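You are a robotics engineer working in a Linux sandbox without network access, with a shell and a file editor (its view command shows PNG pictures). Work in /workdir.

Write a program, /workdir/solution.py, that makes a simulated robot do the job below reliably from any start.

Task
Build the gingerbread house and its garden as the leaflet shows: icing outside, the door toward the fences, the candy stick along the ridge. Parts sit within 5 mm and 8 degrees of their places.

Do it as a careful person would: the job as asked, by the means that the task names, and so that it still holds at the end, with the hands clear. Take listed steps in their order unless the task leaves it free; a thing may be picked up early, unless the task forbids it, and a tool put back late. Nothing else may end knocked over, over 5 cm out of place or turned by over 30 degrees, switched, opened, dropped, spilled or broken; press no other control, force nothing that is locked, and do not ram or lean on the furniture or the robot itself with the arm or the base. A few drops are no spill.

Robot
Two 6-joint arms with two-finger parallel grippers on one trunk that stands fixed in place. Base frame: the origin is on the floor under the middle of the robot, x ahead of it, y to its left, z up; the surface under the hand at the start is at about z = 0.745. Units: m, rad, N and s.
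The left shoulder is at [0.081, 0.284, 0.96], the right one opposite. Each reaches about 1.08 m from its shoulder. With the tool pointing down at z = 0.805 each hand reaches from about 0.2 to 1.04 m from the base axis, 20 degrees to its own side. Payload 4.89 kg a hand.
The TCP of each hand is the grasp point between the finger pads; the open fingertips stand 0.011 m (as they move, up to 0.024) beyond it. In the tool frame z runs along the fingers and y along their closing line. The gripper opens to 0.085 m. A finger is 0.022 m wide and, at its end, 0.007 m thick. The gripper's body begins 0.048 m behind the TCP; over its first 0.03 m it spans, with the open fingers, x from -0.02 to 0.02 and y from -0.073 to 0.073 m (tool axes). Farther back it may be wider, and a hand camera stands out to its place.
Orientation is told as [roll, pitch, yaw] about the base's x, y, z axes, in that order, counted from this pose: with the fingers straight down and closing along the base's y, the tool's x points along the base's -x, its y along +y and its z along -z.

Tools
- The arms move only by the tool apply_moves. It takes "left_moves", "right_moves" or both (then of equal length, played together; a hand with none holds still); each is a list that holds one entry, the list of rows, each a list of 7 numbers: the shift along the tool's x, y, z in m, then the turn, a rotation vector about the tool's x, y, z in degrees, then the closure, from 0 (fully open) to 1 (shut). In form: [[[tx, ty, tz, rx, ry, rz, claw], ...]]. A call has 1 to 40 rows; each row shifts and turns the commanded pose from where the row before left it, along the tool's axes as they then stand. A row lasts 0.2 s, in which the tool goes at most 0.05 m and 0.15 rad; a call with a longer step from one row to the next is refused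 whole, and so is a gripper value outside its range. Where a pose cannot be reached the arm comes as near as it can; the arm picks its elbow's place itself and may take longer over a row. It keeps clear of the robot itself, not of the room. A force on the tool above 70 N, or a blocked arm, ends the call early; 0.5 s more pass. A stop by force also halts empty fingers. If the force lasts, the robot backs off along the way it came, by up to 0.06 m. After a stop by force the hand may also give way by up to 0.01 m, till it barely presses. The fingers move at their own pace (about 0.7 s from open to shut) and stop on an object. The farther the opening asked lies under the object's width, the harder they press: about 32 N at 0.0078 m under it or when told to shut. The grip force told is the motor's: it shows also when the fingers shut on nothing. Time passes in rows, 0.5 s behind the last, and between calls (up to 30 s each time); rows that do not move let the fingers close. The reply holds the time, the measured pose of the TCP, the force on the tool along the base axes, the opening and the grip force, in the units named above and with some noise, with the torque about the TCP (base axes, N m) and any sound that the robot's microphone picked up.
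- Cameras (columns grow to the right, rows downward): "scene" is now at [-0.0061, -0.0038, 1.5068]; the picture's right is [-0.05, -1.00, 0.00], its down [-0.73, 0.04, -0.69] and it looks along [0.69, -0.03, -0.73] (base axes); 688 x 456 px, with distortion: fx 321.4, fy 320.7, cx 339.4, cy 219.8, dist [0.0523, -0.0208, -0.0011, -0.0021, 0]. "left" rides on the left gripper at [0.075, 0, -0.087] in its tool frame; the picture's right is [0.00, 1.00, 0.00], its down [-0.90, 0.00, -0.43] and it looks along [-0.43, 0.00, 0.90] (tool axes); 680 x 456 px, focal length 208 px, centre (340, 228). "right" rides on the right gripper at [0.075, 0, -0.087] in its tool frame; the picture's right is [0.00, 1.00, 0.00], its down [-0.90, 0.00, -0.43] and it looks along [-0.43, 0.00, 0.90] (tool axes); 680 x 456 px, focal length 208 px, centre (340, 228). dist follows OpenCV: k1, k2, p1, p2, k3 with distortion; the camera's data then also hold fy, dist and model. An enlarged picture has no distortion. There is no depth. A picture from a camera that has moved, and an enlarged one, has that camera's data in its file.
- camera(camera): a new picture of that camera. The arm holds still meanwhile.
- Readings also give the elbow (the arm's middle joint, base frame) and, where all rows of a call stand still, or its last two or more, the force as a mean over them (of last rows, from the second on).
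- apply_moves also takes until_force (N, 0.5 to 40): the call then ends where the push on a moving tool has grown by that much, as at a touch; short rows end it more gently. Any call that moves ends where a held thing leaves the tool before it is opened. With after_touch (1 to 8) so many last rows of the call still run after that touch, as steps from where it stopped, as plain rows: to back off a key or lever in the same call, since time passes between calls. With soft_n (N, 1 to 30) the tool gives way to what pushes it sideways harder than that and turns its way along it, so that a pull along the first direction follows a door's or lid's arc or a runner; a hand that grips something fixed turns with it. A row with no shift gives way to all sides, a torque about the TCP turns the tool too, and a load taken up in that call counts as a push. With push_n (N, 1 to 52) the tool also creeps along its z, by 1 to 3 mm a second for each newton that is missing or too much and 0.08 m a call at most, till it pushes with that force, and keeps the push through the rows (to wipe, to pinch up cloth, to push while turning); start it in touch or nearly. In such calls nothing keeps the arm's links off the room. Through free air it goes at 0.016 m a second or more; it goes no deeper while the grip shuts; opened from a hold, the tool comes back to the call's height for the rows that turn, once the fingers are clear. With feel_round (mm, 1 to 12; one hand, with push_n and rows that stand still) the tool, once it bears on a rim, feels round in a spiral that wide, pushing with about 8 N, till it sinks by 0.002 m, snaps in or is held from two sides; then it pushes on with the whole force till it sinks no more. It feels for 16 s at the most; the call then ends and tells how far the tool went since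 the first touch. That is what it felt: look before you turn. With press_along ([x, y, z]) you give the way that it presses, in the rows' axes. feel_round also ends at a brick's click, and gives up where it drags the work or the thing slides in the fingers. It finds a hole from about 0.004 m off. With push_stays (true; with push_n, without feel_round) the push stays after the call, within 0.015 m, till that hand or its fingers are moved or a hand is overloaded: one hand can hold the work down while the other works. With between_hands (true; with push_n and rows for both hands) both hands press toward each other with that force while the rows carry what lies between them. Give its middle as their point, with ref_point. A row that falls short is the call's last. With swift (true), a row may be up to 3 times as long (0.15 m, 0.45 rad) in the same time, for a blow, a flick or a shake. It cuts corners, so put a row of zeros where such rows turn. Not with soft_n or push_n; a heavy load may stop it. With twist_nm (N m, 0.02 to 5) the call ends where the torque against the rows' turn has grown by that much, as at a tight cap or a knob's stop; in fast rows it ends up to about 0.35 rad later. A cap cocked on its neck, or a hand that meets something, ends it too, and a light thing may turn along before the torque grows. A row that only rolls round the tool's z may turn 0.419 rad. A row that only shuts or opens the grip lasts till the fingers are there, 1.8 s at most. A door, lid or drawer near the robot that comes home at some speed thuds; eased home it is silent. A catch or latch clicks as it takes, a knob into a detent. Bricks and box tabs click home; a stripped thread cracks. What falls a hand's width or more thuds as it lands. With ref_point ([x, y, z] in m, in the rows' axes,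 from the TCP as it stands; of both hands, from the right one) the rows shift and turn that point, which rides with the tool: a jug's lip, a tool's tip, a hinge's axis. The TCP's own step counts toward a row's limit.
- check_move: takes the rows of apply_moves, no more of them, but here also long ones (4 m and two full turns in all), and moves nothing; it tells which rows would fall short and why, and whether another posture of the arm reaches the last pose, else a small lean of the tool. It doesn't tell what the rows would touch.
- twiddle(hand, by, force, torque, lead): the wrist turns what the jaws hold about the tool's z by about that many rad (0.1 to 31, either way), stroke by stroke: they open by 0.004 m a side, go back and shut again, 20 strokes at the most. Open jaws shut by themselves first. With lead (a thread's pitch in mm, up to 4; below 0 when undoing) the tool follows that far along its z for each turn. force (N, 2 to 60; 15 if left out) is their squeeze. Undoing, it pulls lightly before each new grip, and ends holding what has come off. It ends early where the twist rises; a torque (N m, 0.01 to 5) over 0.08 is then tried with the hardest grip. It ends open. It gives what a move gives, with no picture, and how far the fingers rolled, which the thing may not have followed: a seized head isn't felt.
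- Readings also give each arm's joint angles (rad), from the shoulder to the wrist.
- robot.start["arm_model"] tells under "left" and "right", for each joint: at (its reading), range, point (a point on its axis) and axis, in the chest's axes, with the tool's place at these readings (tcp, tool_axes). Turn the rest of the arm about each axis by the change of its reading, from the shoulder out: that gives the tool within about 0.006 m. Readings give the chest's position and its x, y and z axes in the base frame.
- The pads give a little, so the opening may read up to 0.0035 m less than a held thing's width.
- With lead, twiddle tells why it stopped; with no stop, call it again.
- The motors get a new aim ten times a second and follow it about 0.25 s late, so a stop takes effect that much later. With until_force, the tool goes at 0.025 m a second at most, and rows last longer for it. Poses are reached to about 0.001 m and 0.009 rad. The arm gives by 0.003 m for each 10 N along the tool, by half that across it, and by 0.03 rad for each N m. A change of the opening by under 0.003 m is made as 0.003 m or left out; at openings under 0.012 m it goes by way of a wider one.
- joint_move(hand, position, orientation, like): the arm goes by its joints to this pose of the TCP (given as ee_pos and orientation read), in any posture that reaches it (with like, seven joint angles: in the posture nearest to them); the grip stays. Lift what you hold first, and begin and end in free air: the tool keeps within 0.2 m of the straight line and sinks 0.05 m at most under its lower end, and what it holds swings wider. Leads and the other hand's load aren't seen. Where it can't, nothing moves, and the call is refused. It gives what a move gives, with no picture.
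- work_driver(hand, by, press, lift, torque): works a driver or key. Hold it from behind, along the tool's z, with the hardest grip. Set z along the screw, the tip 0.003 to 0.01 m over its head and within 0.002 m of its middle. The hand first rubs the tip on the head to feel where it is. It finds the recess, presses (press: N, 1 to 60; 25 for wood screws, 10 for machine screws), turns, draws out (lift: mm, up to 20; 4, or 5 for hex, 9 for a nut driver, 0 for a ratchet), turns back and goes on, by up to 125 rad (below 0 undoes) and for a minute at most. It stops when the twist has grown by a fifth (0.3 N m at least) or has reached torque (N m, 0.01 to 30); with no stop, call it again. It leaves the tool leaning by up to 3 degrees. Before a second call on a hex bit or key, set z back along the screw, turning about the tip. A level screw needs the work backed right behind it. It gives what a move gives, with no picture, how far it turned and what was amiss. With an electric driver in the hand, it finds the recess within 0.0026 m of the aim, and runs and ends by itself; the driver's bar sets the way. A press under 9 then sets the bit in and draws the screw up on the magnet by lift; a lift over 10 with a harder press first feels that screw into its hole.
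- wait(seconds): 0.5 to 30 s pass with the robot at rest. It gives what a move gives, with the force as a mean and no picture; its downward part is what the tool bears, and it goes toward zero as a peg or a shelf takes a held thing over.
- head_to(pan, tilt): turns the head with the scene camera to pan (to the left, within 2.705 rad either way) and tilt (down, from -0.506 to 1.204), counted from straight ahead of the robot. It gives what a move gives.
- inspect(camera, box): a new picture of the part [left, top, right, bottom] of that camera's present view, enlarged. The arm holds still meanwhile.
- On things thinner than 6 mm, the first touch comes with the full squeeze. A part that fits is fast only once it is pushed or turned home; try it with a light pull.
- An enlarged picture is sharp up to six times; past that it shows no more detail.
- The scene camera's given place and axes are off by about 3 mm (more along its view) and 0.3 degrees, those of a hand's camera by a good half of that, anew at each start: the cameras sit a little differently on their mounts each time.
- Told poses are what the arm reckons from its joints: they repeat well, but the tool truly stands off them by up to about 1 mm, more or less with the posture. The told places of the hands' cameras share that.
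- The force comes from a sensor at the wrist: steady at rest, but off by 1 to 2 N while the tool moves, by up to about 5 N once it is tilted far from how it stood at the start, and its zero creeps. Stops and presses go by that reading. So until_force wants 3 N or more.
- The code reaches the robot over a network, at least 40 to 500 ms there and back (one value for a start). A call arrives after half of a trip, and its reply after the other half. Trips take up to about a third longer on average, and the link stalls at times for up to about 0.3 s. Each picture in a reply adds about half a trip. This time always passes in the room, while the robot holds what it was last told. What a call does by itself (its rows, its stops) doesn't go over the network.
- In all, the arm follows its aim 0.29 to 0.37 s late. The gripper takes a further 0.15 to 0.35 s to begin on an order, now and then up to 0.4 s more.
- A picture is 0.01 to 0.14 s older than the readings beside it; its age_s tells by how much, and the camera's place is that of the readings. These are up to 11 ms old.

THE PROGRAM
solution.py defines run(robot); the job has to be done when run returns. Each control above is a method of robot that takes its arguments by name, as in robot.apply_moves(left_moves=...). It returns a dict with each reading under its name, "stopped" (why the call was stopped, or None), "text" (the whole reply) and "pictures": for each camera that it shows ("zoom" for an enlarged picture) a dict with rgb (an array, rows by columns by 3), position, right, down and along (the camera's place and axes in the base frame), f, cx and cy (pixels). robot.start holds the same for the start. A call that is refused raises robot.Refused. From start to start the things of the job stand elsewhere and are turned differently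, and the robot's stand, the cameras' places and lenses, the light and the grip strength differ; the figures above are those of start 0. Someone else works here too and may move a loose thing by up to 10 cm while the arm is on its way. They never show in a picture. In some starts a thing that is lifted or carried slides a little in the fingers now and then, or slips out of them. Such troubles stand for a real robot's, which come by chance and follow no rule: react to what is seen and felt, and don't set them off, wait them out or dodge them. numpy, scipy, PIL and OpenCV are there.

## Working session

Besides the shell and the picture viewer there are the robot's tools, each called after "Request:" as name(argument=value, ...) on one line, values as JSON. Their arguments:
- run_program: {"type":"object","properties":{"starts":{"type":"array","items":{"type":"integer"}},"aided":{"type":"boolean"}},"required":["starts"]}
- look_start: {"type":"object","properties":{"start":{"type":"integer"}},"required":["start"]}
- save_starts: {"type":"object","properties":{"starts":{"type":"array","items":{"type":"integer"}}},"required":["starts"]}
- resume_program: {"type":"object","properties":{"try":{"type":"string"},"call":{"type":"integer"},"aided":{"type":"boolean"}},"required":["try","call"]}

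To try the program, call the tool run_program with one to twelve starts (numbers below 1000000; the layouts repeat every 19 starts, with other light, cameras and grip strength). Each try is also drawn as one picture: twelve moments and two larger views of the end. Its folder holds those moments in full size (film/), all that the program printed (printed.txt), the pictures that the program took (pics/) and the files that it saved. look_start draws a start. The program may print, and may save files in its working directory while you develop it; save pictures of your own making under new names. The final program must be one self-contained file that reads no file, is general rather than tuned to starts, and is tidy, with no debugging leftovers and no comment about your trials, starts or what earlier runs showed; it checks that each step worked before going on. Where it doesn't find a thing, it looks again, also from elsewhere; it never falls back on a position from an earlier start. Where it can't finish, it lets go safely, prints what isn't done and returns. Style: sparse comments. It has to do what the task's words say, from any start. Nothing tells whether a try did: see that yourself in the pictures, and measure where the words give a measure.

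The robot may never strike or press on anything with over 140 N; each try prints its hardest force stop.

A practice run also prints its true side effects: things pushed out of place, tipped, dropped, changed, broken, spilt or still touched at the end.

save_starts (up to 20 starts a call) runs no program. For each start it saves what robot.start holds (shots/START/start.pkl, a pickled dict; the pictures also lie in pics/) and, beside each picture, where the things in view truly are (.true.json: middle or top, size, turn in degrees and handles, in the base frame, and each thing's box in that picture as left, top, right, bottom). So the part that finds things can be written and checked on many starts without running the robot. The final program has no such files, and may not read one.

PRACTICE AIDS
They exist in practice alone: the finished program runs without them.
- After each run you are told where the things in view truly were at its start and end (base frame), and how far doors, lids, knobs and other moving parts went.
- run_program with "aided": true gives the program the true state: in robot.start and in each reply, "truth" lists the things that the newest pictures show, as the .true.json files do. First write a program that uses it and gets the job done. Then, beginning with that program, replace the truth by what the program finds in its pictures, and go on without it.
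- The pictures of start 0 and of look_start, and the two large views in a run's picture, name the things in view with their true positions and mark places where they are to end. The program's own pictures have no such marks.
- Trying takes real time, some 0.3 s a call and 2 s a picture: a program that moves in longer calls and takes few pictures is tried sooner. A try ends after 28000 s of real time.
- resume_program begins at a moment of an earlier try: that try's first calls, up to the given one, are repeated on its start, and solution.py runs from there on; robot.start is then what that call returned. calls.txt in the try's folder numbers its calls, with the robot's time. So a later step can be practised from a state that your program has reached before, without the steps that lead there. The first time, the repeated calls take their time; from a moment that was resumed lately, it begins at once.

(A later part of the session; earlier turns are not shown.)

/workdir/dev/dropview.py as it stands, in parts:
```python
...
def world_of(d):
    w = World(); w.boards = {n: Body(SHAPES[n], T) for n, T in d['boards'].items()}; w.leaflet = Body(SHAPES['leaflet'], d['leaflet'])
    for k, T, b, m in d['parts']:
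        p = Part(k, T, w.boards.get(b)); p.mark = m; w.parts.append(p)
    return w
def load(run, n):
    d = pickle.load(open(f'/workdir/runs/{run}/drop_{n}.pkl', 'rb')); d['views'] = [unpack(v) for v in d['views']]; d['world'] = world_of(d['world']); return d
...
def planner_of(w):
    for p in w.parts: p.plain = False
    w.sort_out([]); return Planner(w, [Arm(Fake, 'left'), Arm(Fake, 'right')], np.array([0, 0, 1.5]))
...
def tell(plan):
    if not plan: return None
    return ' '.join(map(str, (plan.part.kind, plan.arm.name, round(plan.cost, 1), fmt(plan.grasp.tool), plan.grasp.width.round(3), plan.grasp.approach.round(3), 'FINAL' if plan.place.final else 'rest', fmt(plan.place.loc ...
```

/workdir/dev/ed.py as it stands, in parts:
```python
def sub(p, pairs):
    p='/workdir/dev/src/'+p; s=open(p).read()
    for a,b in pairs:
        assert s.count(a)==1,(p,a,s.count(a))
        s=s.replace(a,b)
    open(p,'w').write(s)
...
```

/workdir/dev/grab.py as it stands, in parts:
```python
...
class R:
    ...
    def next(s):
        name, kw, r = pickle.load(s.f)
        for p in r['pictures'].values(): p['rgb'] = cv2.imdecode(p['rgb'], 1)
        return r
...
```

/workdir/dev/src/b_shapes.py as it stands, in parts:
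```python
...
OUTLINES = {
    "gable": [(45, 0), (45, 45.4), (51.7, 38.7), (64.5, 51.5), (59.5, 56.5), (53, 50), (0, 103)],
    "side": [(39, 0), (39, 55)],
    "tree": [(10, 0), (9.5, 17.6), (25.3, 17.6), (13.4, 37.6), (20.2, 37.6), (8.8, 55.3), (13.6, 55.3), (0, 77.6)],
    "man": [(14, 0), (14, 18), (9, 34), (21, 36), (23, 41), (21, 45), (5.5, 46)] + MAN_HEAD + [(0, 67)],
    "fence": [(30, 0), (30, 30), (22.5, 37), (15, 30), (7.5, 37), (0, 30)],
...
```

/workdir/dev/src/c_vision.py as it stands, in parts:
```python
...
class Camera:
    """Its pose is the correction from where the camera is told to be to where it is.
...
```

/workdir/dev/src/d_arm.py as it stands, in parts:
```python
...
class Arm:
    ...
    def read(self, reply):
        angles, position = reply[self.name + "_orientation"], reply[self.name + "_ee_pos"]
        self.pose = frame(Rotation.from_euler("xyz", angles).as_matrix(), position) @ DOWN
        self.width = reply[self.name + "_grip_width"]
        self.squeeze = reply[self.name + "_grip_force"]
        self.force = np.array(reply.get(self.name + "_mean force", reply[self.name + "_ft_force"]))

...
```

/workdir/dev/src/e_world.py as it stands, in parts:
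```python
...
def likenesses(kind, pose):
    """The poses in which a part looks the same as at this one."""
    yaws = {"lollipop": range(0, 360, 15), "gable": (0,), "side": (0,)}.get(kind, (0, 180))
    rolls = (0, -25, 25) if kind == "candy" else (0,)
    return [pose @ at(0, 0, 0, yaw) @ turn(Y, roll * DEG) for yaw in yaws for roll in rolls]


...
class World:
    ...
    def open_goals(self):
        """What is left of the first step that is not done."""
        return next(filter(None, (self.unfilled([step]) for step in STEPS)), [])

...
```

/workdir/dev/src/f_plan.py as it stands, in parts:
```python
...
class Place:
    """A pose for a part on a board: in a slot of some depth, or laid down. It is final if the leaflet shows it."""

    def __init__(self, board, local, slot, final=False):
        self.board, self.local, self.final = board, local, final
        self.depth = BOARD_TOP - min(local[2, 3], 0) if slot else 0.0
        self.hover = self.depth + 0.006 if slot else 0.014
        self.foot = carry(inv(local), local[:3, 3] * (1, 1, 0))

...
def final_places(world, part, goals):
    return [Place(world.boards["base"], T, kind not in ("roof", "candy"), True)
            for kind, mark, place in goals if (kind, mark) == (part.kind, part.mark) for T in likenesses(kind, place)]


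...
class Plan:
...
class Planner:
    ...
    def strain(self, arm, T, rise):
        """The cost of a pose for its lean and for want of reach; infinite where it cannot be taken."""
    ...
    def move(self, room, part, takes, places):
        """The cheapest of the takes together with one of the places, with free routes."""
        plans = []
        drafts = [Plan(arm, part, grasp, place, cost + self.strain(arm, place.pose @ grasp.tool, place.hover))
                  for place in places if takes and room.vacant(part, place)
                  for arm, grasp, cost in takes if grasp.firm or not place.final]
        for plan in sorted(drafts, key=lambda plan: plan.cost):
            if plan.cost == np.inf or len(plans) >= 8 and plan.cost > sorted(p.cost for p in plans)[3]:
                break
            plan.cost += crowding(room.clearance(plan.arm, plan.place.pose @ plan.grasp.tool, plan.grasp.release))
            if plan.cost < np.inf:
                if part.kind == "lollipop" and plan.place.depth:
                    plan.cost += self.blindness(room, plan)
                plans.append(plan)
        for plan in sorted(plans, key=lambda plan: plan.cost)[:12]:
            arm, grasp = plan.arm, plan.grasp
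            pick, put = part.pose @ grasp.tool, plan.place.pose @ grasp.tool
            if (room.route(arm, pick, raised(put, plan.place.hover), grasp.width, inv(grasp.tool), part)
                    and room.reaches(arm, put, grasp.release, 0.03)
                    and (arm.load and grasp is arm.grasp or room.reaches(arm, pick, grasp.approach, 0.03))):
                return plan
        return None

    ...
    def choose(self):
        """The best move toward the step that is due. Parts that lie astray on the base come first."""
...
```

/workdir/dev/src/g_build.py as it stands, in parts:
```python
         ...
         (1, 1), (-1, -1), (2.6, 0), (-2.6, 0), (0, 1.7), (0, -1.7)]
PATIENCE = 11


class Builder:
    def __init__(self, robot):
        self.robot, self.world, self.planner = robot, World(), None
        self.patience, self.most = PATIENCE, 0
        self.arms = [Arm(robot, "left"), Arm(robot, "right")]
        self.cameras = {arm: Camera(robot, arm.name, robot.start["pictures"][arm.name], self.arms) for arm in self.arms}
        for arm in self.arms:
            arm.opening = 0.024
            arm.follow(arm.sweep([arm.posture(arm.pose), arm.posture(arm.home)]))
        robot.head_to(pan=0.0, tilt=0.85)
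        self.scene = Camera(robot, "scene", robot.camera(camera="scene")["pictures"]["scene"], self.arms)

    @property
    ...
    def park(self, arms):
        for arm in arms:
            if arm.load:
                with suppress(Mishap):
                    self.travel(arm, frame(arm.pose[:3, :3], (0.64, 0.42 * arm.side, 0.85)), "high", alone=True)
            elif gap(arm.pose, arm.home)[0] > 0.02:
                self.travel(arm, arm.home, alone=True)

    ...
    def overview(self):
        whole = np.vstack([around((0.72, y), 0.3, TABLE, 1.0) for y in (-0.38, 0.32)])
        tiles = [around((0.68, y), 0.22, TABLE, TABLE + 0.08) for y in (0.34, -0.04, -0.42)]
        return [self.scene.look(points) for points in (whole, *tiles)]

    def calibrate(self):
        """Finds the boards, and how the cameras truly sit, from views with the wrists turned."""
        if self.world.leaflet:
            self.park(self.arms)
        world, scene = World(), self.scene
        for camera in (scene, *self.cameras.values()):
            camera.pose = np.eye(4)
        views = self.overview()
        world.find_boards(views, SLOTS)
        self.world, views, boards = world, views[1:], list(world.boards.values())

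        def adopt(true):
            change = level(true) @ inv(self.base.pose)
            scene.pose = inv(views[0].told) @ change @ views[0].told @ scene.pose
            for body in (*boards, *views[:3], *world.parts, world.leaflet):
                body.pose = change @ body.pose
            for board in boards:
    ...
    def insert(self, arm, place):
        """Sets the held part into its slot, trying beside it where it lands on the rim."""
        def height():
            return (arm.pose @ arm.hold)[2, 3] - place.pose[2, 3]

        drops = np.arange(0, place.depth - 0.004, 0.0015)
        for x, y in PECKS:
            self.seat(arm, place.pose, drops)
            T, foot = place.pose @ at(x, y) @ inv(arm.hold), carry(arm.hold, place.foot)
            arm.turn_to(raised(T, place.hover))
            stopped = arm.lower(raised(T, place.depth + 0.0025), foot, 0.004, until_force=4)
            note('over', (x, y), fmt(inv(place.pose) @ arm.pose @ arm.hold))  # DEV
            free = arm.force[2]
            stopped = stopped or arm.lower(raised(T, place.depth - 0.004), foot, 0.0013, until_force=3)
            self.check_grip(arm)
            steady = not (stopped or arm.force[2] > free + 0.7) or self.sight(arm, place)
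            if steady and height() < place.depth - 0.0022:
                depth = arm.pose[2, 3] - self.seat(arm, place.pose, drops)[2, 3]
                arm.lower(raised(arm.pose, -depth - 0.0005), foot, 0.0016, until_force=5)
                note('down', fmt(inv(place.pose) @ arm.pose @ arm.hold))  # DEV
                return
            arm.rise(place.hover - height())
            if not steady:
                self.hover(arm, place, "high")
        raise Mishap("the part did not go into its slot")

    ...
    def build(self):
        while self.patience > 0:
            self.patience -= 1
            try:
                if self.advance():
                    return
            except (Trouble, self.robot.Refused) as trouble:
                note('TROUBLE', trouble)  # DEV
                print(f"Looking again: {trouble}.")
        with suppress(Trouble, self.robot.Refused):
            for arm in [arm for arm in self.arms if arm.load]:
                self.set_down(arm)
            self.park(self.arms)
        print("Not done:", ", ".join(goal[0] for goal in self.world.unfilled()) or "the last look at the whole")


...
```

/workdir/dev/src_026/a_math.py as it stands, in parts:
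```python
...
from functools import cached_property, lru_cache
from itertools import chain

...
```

View /workdir/v/a.png

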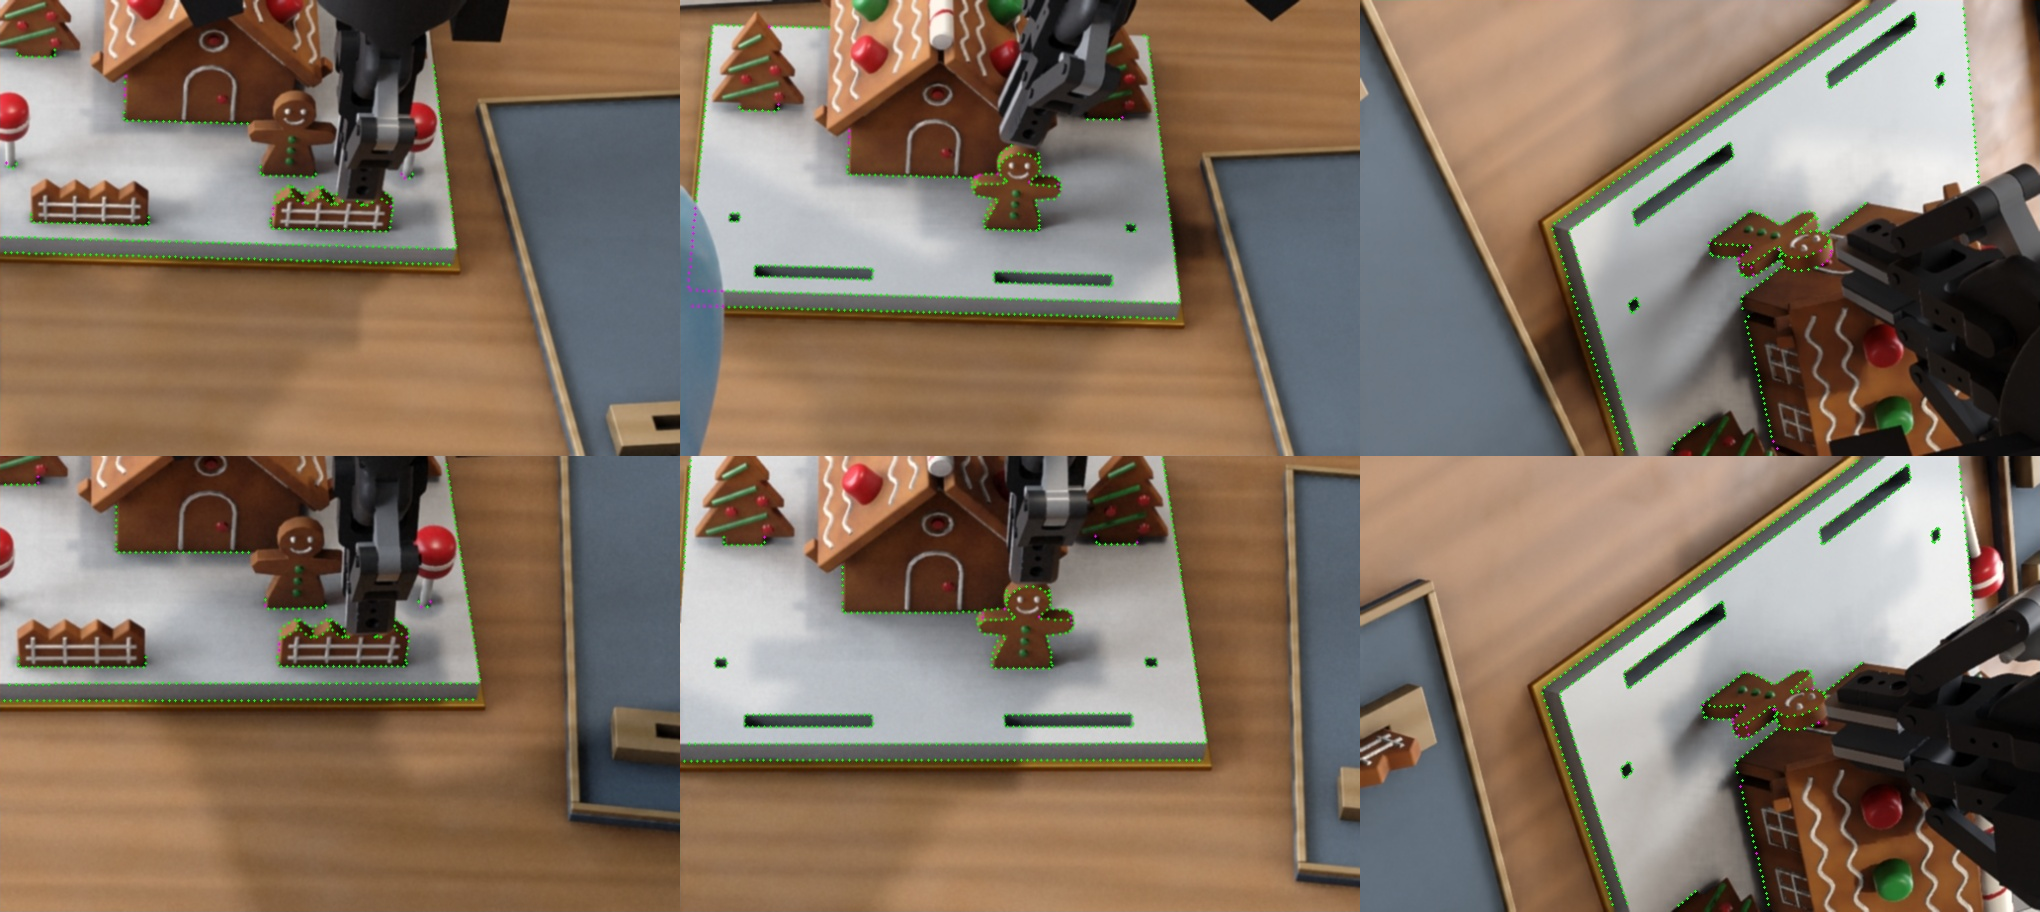

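```bash
cd /workdir; python3 - <<'E'
exec(open('/workdir/dev/ed.py').read())
sub('f_plan.py',[('''    def __init__(self, board, local, slot, final=False):
        self.board, self.local, self.final = board, local, final
''','''    def __init__(self, board, local, slot, final=False, cost=0.0):
        self.board, self.local, self.final, self.cost = board, local, final, cost
'''),
('''    return [Place(world.boards["base"], T, kind not in ("roof", "candy"), True)
            for kind, mark, place in goals if (kind, mark) == (part.kind, part.mark) for T in likenesses(kind, place)]
''','''    """The open places for a part. The garden's figures are iced on both faces, but are rather not turned round."""
    return [Place(world.boards["base"], T, kind not in ("roof", "candy"), True, 2 * (kind in OUTLINES and k > 0))
            for kind, mark, place in goals if (kind, mark) == (part.kind, part.mark)
            for k, T in enumerate(likenesses(kind, place))]
'''),
('''        drafts = [Plan(arm, part, grasp, place, cost + self.strain(arm, place.pose @ grasp.tool, place.hover))
''','''        drafts = [Plan(arm, part, grasp, place,
                       cost + place.cost + self.strain(arm, place.pose @ grasp.tool, place.hover))
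''')])
sub('a_math.py',[('from itertools import chain','from itertools import chain, cycle')])
sub('g_build.py',[('foot, 0.0013, until_force=3)','foot, 0.0008, until_force=3)'),
('''PATIENCE = 11
''','''HEAD_POSES = [(0.0, 0.85), (0.15, 0.75), (-0.15, 0.95)]
PATIENCE = 11
'''),
('''        self.robot, self.world, self.planner = robot, World(), None
        self.patience, self.most = PATIENCE, 0
''','''        self.robot, self.world, self.scene, self.planner = robot, World(), None, None
        self.patience, self.most, self.head_poses = PATIENCE, 0, cycle(HEAD_POSES)
'''),
('''        robot.head_to(pan=0.0, tilt=0.85)
        self.scene = Camera(robot, "scene", robot.camera(camera="scene")["pictures"]["scene"], self.arms)
''',''),
('''        """Finds the boards, and how the cameras truly sit, from views with the wrists turned."""
        if self.world.leaflet:
            self.park(self.arms)
        world, scene = World(), self.scene
        for camera in (scene, *self.cameras.values()):
            camera.pose = np.eye(4)
        views = self.overview()
''','''        """Finds the boards, and how the cameras truly sit; each time from another pose of the head."""
        if self.world.leaflet:
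            self.park(self.arms)
        pan, tilt = next(self.head_poses)
        self.robot.head_to(pan=pan, tilt=tilt)
        picture = self.robot.camera(camera="scene")["pictures"]["scene"]
        scene = self.scene = Camera(self.robot, "scene", picture, self.arms)
        for camera in self.cameras.values():
            camera.pose = np.eye(4)
        world, views = World(), self.overview()
'''),
('''            except (Trouble, self.robot.Refused) as trouble:''','''            except (Trouble, ValueError, self.robot.Refused) as trouble:''')])
E
cat > dev/final.py <<'E'
import glob,re
s=''.join(open(f).read() for f in sorted(glob.glob('/workdir/dev/src/*.py')))
s=''.join(l for l in s.splitlines(True) if not l.rstrip().endswith('# DEV'))
open('/workdir/dev/final_solution.py','w').write(s)
for n,l in enumerate(s.split('\n'),1):
    if len(l)>120: print(n,len(l),l)
print(len(s.split('\n')),'lines'); compile(s,'f','exec')
E
python3 dev/final.py; python3 -m pyflakes dev/final_solution.py 2>&1 | head
cat > dev/t50.py <<'E'
exec(open('/workdir/dev/dropview.py').read())
for r in sorted(glob.glob('/workdir/runs/036_*'))+sorted(glob.glob('/workdir/runs/029_*')):
    for f in sorted(glob.glob(r+'/w*.pkl')):
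        w=world_of(pickle.load(open(f,'rb'))); P=planner_of(w)
        if w.open_goals() and w.open_goals()[0][0]=='man': print(r[-3:],tell(P.choose())); break
E
python3 dev/t50.py
```

```text
292 122 SHAPES["leaflet"] = boxy([(at(0, 0, -6) @ turn(X, 60 * DEG) @ at(0, 148.5), np.array([210, 148.5, 1]) * MM)], (), "white")
885 123 GIVEAWAYS = [("roof", "green"), ("lollipop", "red"), ("candy", "pink")] + [(kind, "brown") for kind in (*OUTLINES, "roof")]
1081 122             standing = [(part.shape, inv(board.pose) @ part.pose) for part in self.parts if board and part.board is board]
1109 124                 point = view.at_height(pixels.mean(0), self.ground(point[None])[0] + (0.016 if colour == "green" else 0.01))
1135 123             poses = [shift(point) @ turn(Z, yaw * DEG) @ turn(Y, pitch * DEG) @ lying for yaw in yaws for pitch in pitches]
1201 125                 part.pose = max(part.pose, part.pose @ HEAD_OVER_HEELS, key=lambda T: T[2, 2] + T[:3, 0] @ before[:3, 0] / 2)
1246 121         "fence": [(0, 17, 0, 60, leaning), (0, 27, 0, 60, leaning)] + [(x, 18.5, 90, 37, upright) for x in (0, -15, 15)],
1281 122     shoulders = [Grasp(head @ turn(X, roll * DEG) @ at(0, y, 0, 90), (23, 29, 18, 29), 0, flip, -3, 6 + abs(y) / 4, False)
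1328 121         self.boxes = [(board.pose @ place, half) for board in world.boards.values() for place, half in board.shape.boxes]
1351 121         return box_gap(points, [(place.pose @ shift(part.shape.middle), part.shape.half)]) > 1.5 * MM * (not place.final)
1394 123             count = int(max(np.linalg.norm(b[:3] - a[:3]) / 0.025, np.linalg.norm(b[3:] - a[3:]) / 0.12)) + 2 if low else 7
1395 123             across = np.array([self.aloft(arm, a + (b - a) * t - np.r_[inward * np.sin(np.pi * t), [0] * 5], *carried, low)
1745 123         lost = [name for name, board in world.boards.items() if not world.track(tiles, board, 2, sides * (name == "base"))]
2019 lines
python3.13: No module named pyflakes
119 man left 3.0 [   3.69    0.     68.77   -0.   -165.     -0.  ] 0.007 0.024 FINAL [ 42. -50.  -2.   0.   0.   0.] [15, 15]
120 man left 2.7 [   3.69    0.     68.77   -0.   -165.     -0.  ] 0.007 0.024 FINAL [ 42. -50.  -2.   0.   0.   0.] [15, 15]
121 man right 3.2 [   3.69    0.     68.77   -0.   -165.     -0.  ] 0.007 0.024 FINAL [ 42. -50.  -2.   0.   0.   0.] [15, 15]
122 man left 2.7 [   3.69    0.     68.77 -178.46   -0.     23.49] 0.007 0.024 FINAL [ 42. -50.  -2.   0.   0.   0.] [15, 15]
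123 man left 3.1 [   3.69    0.     68.77 -178.46   -0.     23.49] 0.007 0.024 FINAL [ 42. -50.  -2.   0.   0.   0.] [15, 15]
124 man right 3.2 [   3.69    0.     68.77   -0.   -165.     -0.  ] 0.007 0.024 FINAL [ 42. -50.  -2.   0.   0.   0.] [15, 15]
125 man left 3.2 [   3.69    0.     68.77   -0.   -165.     -0.  ] 0.007 0.024 FINAL [ 42. -50.  -2.   0.   0.   0.] [15, 15]
135 man left 2.6 [  0.     0.    69.25   0.   180.     0.  ] 0.007 0.024 FINAL [ 42. -50.  -2.   0.   0.   0.] [0, 0]
111 man left 3.5 [   3.69    0.     68.77   -0.   -165.     -0.  ] 0.007 0.024 FINAL [ 42. -50.  -2.   0.   0.   0.] [15, 15]
112 man left 3.2 [   3.69    0.     68.77   -0.   -165.     -0.  ] 0.007 0.024 FINAL [ 42. -50.  -2.   0.   0.   0.] [15, 15]
113 man left 2.6 [   3.69    0.     68.77   -0.   -165.     -0.  ] 0.007 0.024 FINAL [ 42. -50.  -2.   0.   0.   0.] [15, 15]
114 man left 2.8 [   3.69    0.     68.77   -0.   -165.     -0.  ] 0.007 0.024 FINAL [ 42. -50.  -2.   0.   0.   0.] [15, 15]
115 man left 3.1 [   3.69    0.     68.77 -178.46   -0.     23.49] 0.007 0.024 FINAL [ 42. -50.  -2.   0.   0.   0.] [15, 15]
116 man left 3.0 [   3.69    0.     68.77   -0.   -165.     -0.  ] 0.007 0.024 FINAL [ 42. -50.  -2.   0.   0.   0.] [15, 15]
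117 man left 2.8 [   3.69    0.     68.77   -0.   -165.     -0.  ] 0.007 0.024 FINAL [ 42. -50.  -2.   0.   0.   0.] [15, 15]
118 man left 3.0 [   3.69    0.     68.77   -0.   -165.     -0.  ] 0.007 0.024 FINAL [ 42. -50.  -2.   0.   0.   0.] [15, 15]
```

```bash
cd /workdir; python3 dev/final.py; wc -l dev/src/*.py dev/final_solution.py; ls runs | tail -12
```

```text
292 122 SHAPES["leaflet"] = boxy([(at(0, 0, -6) @ turn(X, 60 * DEG) @ at(0, 148.5), np.array([210, 148.5, 1]) * MM)], (), "white")
885 123 GIVEAWAYS = [("roof", "green"), ("lollipop", "red"), ("candy", "pink")] + [(kind, "brown") for kind in (*OUTLINES, "roof")]
1081 122             standing = [(part.shape, inv(board.pose) @ part.pose) for part in self.parts if board and part.board is board]
1109 124                 point = view.at_height(pixels.mean(0), self.ground(point[None])[0] + (0.016 if colour == "green" else 0.01))
1135 123             poses = [shift(point) @ turn(Z, yaw * DEG) @ turn(Y, pitch * DEG) @ lying for yaw in yaws for pitch in pitches]
1201 125                 part.pose = max(part.pose, part.pose @ HEAD_OVER_HEELS, key=lambda T: T[2, 2] + T[:3, 0] @ before[:3, 0] / 2)
1246 121         "fence": [(0, 17, 0, 60, leaning), (0, 27, 0, 60, leaning)] + [(x, 18.5, 90, 37, upright) for x in (0, -15, 15)],
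1281 122     shoulders = [Grasp(head @ turn(X, roll * DEG) @ at(0, y, 0, 90), (23, 29, 18, 29), 0, flip, -3, 6 + abs(y) / 4, False)
1328 121         self.boxes = [(board.pose @ place, half) for board in world.boards.values() for place, half in board.shape.boxes]
1351 121         return box_gap(points, [(place.pose @ shift(part.shape.middle), part.shape.half)]) > 1.5 * MM * (not place.final)
1394 123             count = int(max(np.linalg.norm(b[:3] - a[:3]) / 0.025, np.linalg.norm(b[3:] - a[3:]) / 0.12)) + 2 if low else 7
1395 123             across = np.array([self.aloft(arm, a + (b - a) * t - np.r_[inward * np.sin(np.pi * t), [0] * 5], *carried, low)
1745 123         lost = [name for name, board in world.boards.items() if not world.track(tiles, board, 2, sides * (name == "base"))]
2019 lines
    89 dev/src/a_math.py
   240 dev/src/b_shapes.py
   382 dev/src/c_vision.py
   163 dev/src/d_arm.py
   343 dev/src/e_world.py
   410 dev/src/f_plan.py
   422 dev/src/g_build.py
  2018 dev/final_solution.py
  4067 total
032_start107
033_start114
034_start116
035_start116
036_start119
036_start120
036_start121
036_start122
036_start123
036_start124
036_start125
036_start135
```

```bash
cd /workdir; cat dev/final.py; cat dev/mk.sh; cat dev/ed.py; cat dev/src/a_math.py dev/src/b_shapes.py
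```

```text
import glob,re
s=''.join(open(f).read() for f in sorted(glob.glob('/workdir/dev/src/*.py')))
s=''.join(l for l in s.splitlines(True) if not l.rstrip().endswith('# DEV'))
open('/workdir/dev/final_solution.py','w').write(s)
for n,l in enumerate(s.split('\n'),1):
    if len(l)>120: print(n,len(l),l)
print(len(s.split('\n')),'lines'); compile(s,'f','exec')
cd /workdir; cat dev/src/*.py dev/devlib.py $1 > solution.py; python3 -c "import solution"

def sub(p, pairs):
    p='/workdir/dev/src/'+p; s=open(p).read()
    for a,b in pairs:
        assert s.count(a)==1,(p,a,s.count(a))
        s=s.replace(a,b)
    open(p,'w').write(s)
def between(p,a,b,new):
    p='/workdir/dev/src/'+p; s=open(p).read(); assert s.count(a)==1,(a,s.count(a)); i=s.index(a); j=s.index(b,i+1) if b else len(s)
    open(p,'w').write(s[:i]+new+s[j:])
"""Builds the gingerbread house and its garden in the order of the leaflet."""
from contextlib import suppress
from copy import copy
from functools import cached_property, lru_cache
from itertools import chain, cycle

import cv2
import numpy as np
from numpy.linalg import inv
from scipy.ndimage import maximum_filter1d
from scipy.spatial import Delaunay, KDTree
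from scipy.spatial.transform import Rotation

MM = 1e-3
DEG = np.pi / 180
X, Y, Z = np.eye(3)
DOWN = np.diag([-1.0, 1.0, -1.0, 1.0])


# ---------------------------------------------------------------- poses

def frame(R=np.eye(3), p=(0, 0, 0)):
    T = np.eye(4)
    T[:3, :3], T[:3, 3] = R, p
    return T


def shift(x, y=None, z=None):
    return frame(p=x if y is None else (x, y, z))


def turn(axis, angle=1.0):
    return frame(Rotation.from_rotvec(np.asarray(axis, float) * angle).as_matrix())


def carry(T, points):
    return points @ T[:3, :3].T + T[:3, 3]


def to_pose(twist):
    return shift(twist[:3]) @ turn(twist[3:])


def to_twist(T):
    return np.r_[T[:3, 3], Rotation.from_matrix(T[:3, :3]).as_rotvec()]


def gap(A, B):
    """Distance and angle between two poses."""
    d = to_twist(inv(A) @ B)
    return np.linalg.norm(d[:3]), np.linalg.norm(d[3:])


def unit(v):
    return v / (np.linalg.norm(v, axis=-1, keepdims=True) + 1e-12)


def wrap(angle):
    return (angle + np.pi) % (2 * np.pi) - np.pi


def yaw_of(T):
    return np.arctan2(T[1, 0], T[0, 0])


def swing(a, b):
    """Rotation vector of the shortest turn from direction a to direction b."""
    axis = np.cross(a, b)
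    return unit(axis) * np.arctan2(np.linalg.norm(axis), a @ b)


def raised(T, height):
    return shift(0, 0, height) @ T


def way_out(T):
    """The direction nearest to upward in which a tool's fingers slide off what is between them."""
    return unit(Z - T[2, 1] * T[:3, 1])


def backed(T, distance):
    return shift(way_out(T) * distance) @ T


def line(A, B, step, angle_step=0.14):
    """Poses along the straight way from A (left out) to B."""
    d = to_twist(inv(A) @ B)
    n = int(np.ceil(max(np.linalg.norm(d[:3]) / step, np.linalg.norm(d[3:]) / angle_step, 1e-6)))
    return [A @ to_pose(d * k / n) for k in range(1, n + 1)]


# ---------------------------------------------------------------- the kit (sizes in mm)

def at(x, y, z=0, yaw=0):
    return shift(x * MM, y * MM, z * MM) @ turn(Z, yaw * DEG)


def normal_of(face):
    return unit(np.cross(face - face[0], np.roll(face, -1, 0) - face[0]).sum(0))


def prism(outline, y0, y1):
    """Faces of an anticlockwise outline in x and z, drawn out along y."""
    front, back = (np.array([(x, y, z) for x, z in outline]) * MM for y in (y0, y1))
    rim = [np.array([front[i], front[i - 1], back[i - 1], back[i]]) for i in range(len(front))]
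    return [front, back[::-1]] + rim


def block(x0, x1, y0, y1, z0, z1):
    return prism([(x0, z0), (x1, z0), (x1, z1), (x0, z1)], y0, y1)


def box(x0, x1, y0, y1, z0, z1):
    """Pose and half sizes."""
    return at((x0 + x1) / 2, (y0 + y1) / 2, (z0 + z1) / 2), np.array([x1 - x0, y1 - y0, z1 - z0]) * MM / 2


def box_gap(points, boxes):
    """The least distance from the points to the boxes."""
    gaps = [np.linalg.norm(np.maximum(abs(carry(inv(place), points)) - half, 0), axis=1).min(initial=1)
            for place, half in boxes]
    return min(gaps)


def lathe(profile, place=np.eye(4), n=20):
    """Faces of a profile of (radius, z), listed upward, turned about z."""
    a = np.arange(n) * 2 * np.pi / n
    rings = [carry(place, np.c_[r * np.cos(a), r * np.sin(a), np.full(n, z)] * MM) for r, z in profile]
    walls = [np.array([lo[i - 1], lo[i], hi[i], hi[i - 1]])
             for lo, hi in zip(rings, rings[1:]) for i in range(n)]
    return [rings[0][::-1], rings[-1]] + walls


def mirrored(half):
    return half + [(-x, z) for x, z in half[::-1] if x]


def triangles(face):
    if len(face) == 4:
        return face[[[0, 1, 2], [0, 2, 3]]]
    flat = np.delete(face, np.argmax(abs(normal_of(face))), 1).astype(np.float32) / MM
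    keep = [t for t in Delaunay(flat).simplices
            if cv2.pointPolygonTest(flat, tuple(map(float, flat[t].mean(0))), False) > 0]
    return face[np.array(keep)]


def outline_marks(x0, x1, y0, y1, z, inward, colour):
    """Edges of a level rectangle whose inside (inward = 1) or outside (-1) has the colour."""
    c = np.array([(x0, y0, z), (x1, y0, z), (x1, y1, z), (x0, y1, z)]) * MM
    return [(c[i - 1], c[i], Z, Z, inward * np.cross(Z, unit(c[i] - c[i - 1])), TONES[colour], (1, 0, 0))
            for i in range(4)]


class Shape:
    """Triangles that hide, edges that are fitted to pictures, and points on the surface."""

    def __init__(self, pieces, marks=(), fillet=0.0):
        edges, tris = list(marks), []
        for faces, colour in pieces:
            seen = {}
            for face in faces:
                n = normal_of(face)
                tris += [(t, n, colour or "") for t in triangles(face)]
                for a, b in zip(face, np.roll(face, -1, 0)):
                    key = frozenset((tuple(a.round(6)), tuple(b.round(6))))
                    if key in seen and colour:
                        m = seen[key]
                        radius = fillet if np.cross(n, m) @ unit(b - a) > 0.3 else 0.0
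                        edges.append((a, b, n, m, -(n + m), TONES[colour], (0, n @ m < 0.75, radius)))
                    seen[key] = n
        self.tris, self.facing, self.colours = (np.array(column) for column in zip(*tris))
        self.edges = np.array(edges, float).reshape(-1, 7, 3)
        self.corners = np.unique(self.tris.reshape(-1, 3).round(6), axis=0)
        self.middle = (self.corners.min(0) + self.corners.max(0)) / 2
        self.half = self.corners.max(0) - self.middle
        self.radius = np.linalg.norm(self.corners - self.middle, axis=1).max()

    @cached_property
    def surface(self):
        """Points about 2.5 mm apart, and the triangle of each."""
        found = []
        for a, b, c in self.tris:
            n = int(max(np.linalg.norm([a - b, b - c, c - a], axis=1)) / (2 * MM)) + 1
            u, v = np.array(np.triu_indices(n + 1))[:, :, None] / n
            found.append(a + u * (b - a) + (1 - v) * (c - a))
        owner = np.repeat(np.arange(len(found)), [len(points) for points in found])
        found = np.vstack(found)
        keep = np.unique((found / (2.5 * MM)).round() @ (1, 1e3, 1e6), return_index=True)[1]
        return found[keep], owner[keep]


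def boxy(boxes, marks=(), colour=None):
    shape = Shape([([carry(place, face) for face in block(*np.outer(half / MM, (-1, 1)).ravel())], colour)
                   for place, half in boxes], marks)
    shape.boxes = boxes
    return shape


# Directions in (r, g, b) in which each colour stands out from what is around it.
TONES = {"brown": (0.35, 0, -1), "white": (0, 0, 1), "tan": (1, 0, 0), "red": (0.6, -1, 0), "green": (-1, 1, -0.3),
         "pale": (0, 0, 0)}

TABLE, FLOOR = 0.745, 0.751
THICK, BOARD_TOP = 7 * MM, 10 * MM
HEAD_AT, HEAD_RADIUS = 46 * MM, 10.5 * MM
HEAD = [(4.2, -11.5), (7.6, -10), (9.6, -7.8), (10.5, -5)]
HEAD = [(r, 46 + z) for r, z in [(1, -12)] + HEAD + [(r, -z) for r, z in HEAD[::-1]] + [(1, 12)]]
GUMDROP = [(8, 7), (7.7, 14), (7.1, 18.5), (6, 20.4), (4.5, 21)]
MAN_HEAD = [(10.5 * np.cos(a), 56.5 + 10.5 * np.sin(a)) for a in np.arange(-54, 90, 18) * DEG]
OUTLINES = {
    "gable": [(45, 0), (45, 45.4), (51.7, 38.7), (64.5, 51.5), (59.5, 56.5), (53, 50), (0, 103)],
    "side": [(39, 0), (39, 55)],
    "tree": [(10, 0), (9.5, 17.6), (25.3, 17.6), (13.4, 37.6), (20.2, 37.6), (8.8, 55.3), (13.6, 55.3), (0, 77.6)],
    "man": [(14, 0), (14, 18), (9, 34), (21, 36), (23, 41), (21, 45), (5.5, 46)] + MAN_HEAD + [(0, 67)],
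    "fence": [(30, 0), (30, 30), (22.5, 37), (15, 30), (7.5, 37), (0, 30)],
}


@lru_cache
def roof_shape(across, along):
    """A roof with its gumdrops, scaled: it shows narrower while the fingers squeeze a gumdrop."""
    pieces = [(block(-36.2, 36.2, -65, 65, 0, 7), "brown")]
    pieces += [(lathe(GUMDROP, at(0, y), 14), colour) for y, colour in ((-40, "red"), (0, "green"), (40, "red"))]
    return Shape([([face * (across, along, 1) for face in faces], colour) for faces, colour in pieces], fillet=0.7 * MM)


SHAPES = {kind: Shape([(prism(mirrored(half), -3.5, 3.5), "brown")], fillet=0.5 * MM)
          for kind, half in OUTLINES.items()}
SHAPES["roof"] = roof_shape(1.0, 1.0)
SHAPES["candy"] = Shape([(lathe([(6, -55), (6, 55)], turn(X, np.pi / 2)), "white")])
SHAPES["lollipop"] = Shape([(lathe([(2.5, 0), (2.5, 35)]), "pale"), (lathe(HEAD), "red")])


def plate_of(kind):
    """The frame of a part's biscuit, whose -y face has the icing."""
    return at(0, 0, 3.5) @ turn(X, -np.pi / 2) if kind == "roof" else np.eye(4)


def roof_place(side):
    return at(0, 36.5, 101, 90 - 90 * side) @ turn(Y, 45 * DEG) @ at(38, 0)


# The leaflet's steps: kind, marking, place on the base. Icing is on a part's -y face, and
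# the base's -y side is the one with the fences. All boards have z = 0 at FLOOR.
STEPS = [
    [("gable", "door", at(0, -12.5, -2)), ("gable", "window", at(0, 82.5, -2, 180))],
    [("side", "windows", at(41.5, 35, -2, 90)), ("side", "windows", at(-41.5, 35, -2, -90))],
    [("roof", None, roof_place(1)), ("roof", None, roof_place(-1))],
    [("candy", None, at(0, 35, 107.5))],
    [("tree", None, at(96, 35, -2)), ("tree", None, at(-96, 35, -2))],
    [("man", None, at(42, -50, -2)), ("lollipop", None, at(105, -50, -2)), ("lollipop", None, at(-105, -50, -2))],
    [("fence", None, at(62, -87, -2)), ("fence", None, at(-62, -87, -2))],
]
SLOTS = {
    "base": [(kind, place) for step in STEPS for kind, _, place in step],
    "rack": [("gable", at(-50, 100)), ("gable", at(-50, 35)), ("side", at(-50, -30)), ("side", at(-50, -95)),
             ("tree", at(85, 100)), ("tree", at(85, 35)), ("man", at(85, -30)),
             ("lollipop", at(40, -95)), ("lollipop", at(100, -95))],
    "tray": [("fence", at(-60, -90)), ("fence", at(45, -90)), ("candy", at(103, 45, 14))],
}
LEDGES = [("candy", roof_place(side) @ at(-13.7, 0, 13)) for side in (1, -1)]
RAILS = {"rack": [(-109.5, 118, y - 12, y + 12) for y in (-95, -30, 35, 100)], "tray": [(-110, 95, -102, -78)]}


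def slot_marks(slots, colour, play):
    marks = []
    for kind, place in slots:
        if kind in OUTLINES or kind == "lollipop":
            half = np.add((OUTLINES[kind][0][0], 3.5), play) if kind in OUTLINES else (2.85, 2.85)
            w, d = abs(place[:2, :2] @ half)
            x, y = place[:2, 3] / MM
            marks += outline_marks(x - w, x + w, y - d, y + d, 10, -1, colour)
    return marks


def tray_shape(name, extras):
    rails, slots = RAILS[name], SLOTS[name]
    rims = [(-130, 130, -135, -131), (-130, 130, 131, 135), (-130, -126, -131, 131), (126, 130, -131, 131)]
    boxes = [(-130, 130, -135, 135, -6, 0)] + [(*r, 0, 3) for r in rims] + [(*r, 0, 10) for r in rails] + extras
    marks = outline_marks(-126.1, 126.1, -131.5, 131.5, 3, -1, "tan") + slot_marks(slots, "tan", (1.1, 0.7))
    for rail in rails:
        marks += outline_marks(*rail, 10, 1, "tan")
    return boxy([box(*sides) for sides in boxes], marks)


SHAPES["base"] = boxy([box(-125.9, 125.9, -100.8, 100.8, -2.4, 10), box(-130, 130, -105, 105, -6, -2.4)],
                      outline_marks(-126.3, 126.3, -101.3, 101.3, 10, 1, "white")
                      + outline_marks(-126, 126, -100.9, 100.9, -2.3, -1, "brown")
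                      + slot_marks(SLOTS["base"], "white", (0.6, 0.35)))
SHAPES["rack"] = tray_shape("rack", [])
SHAPES["tray"] = tray_shape("tray", [(x, x + 6, y - 5, y + 5, 0, 14) for x in (90.5, 109.5) for y in (4, 86)])
SHAPES["leaflet"] = boxy([(at(0, 0, -6) @ turn(X, 60 * DEG) @ at(0, 148.5), np.array([210, 148.5, 1]) * MM)], (), "white")


# ---------------------------------------------------------------- the gripper (tool axes)

LENS = np.array([0.075, 0, -0.087])


def fingertip(width):
    """How far the fingertips stand beyond the TCP at an opening."""
    return np.sqrt(0.057 ** 2 - (width / 2 - 0.0058) ** 2) - 0.0327


def gripper_boxes(width):
    """Poses and half sizes of the boxes that make up the gripper, its camera last."""
    h, tip = width / 2 / MM, fingertip(width) / MM
    bars = [((h + 3.75, tip), (h + 3.75, tip - 38), 7.5, 11),
            ((h + 10, tip - 6.5), (h + 10, tip - 46), 6, 7.5),
            ((h + 5, tip - 48), (h + 29.5, tip - 49), 13, 13.5),
            ((h + 9, tip - 37), (13, -83), 13, 19.5),
            ((h + 24, tip - 48), (58 + 0.15 * h, -66 - 0.55 * h), 13, 13.5),
            ((25, -92), (62, -68 - 0.5 * h), 20, 12),
            ((15, -49), (15, -105), 50, 19),
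            ((18, -102), (18, -200), 40, 38)]
    boxes = []
    for a, b, thickness, half_x in bars:
        a, b = np.array([0, *a]) * MM, np.array([0, *b]) * MM
        along = unit(b - a)
        place = frame(np.c_[X, np.cross(along, X), along], (a + b) / 2)
        half = np.array([half_x * MM, thickness / 2 * MM, np.linalg.norm(b - a) / 2])
        boxes += [(place, half), (turn(Z, np.pi) @ place, half)]
    return boxes + [(shift(0.055, 0, -0.116), np.array([0.025, 0.008, 0.011])),
                    (shift(0.081, 0, -0.0996) @ turn(Y, -25.5 * DEG), np.array([0.016, 0.016, 0.0135]))]


@lru_cache
def gripper_shape(width, with_camera=True):
    return boxy(gripper_boxes(width)[:None if with_camera else -2])
```

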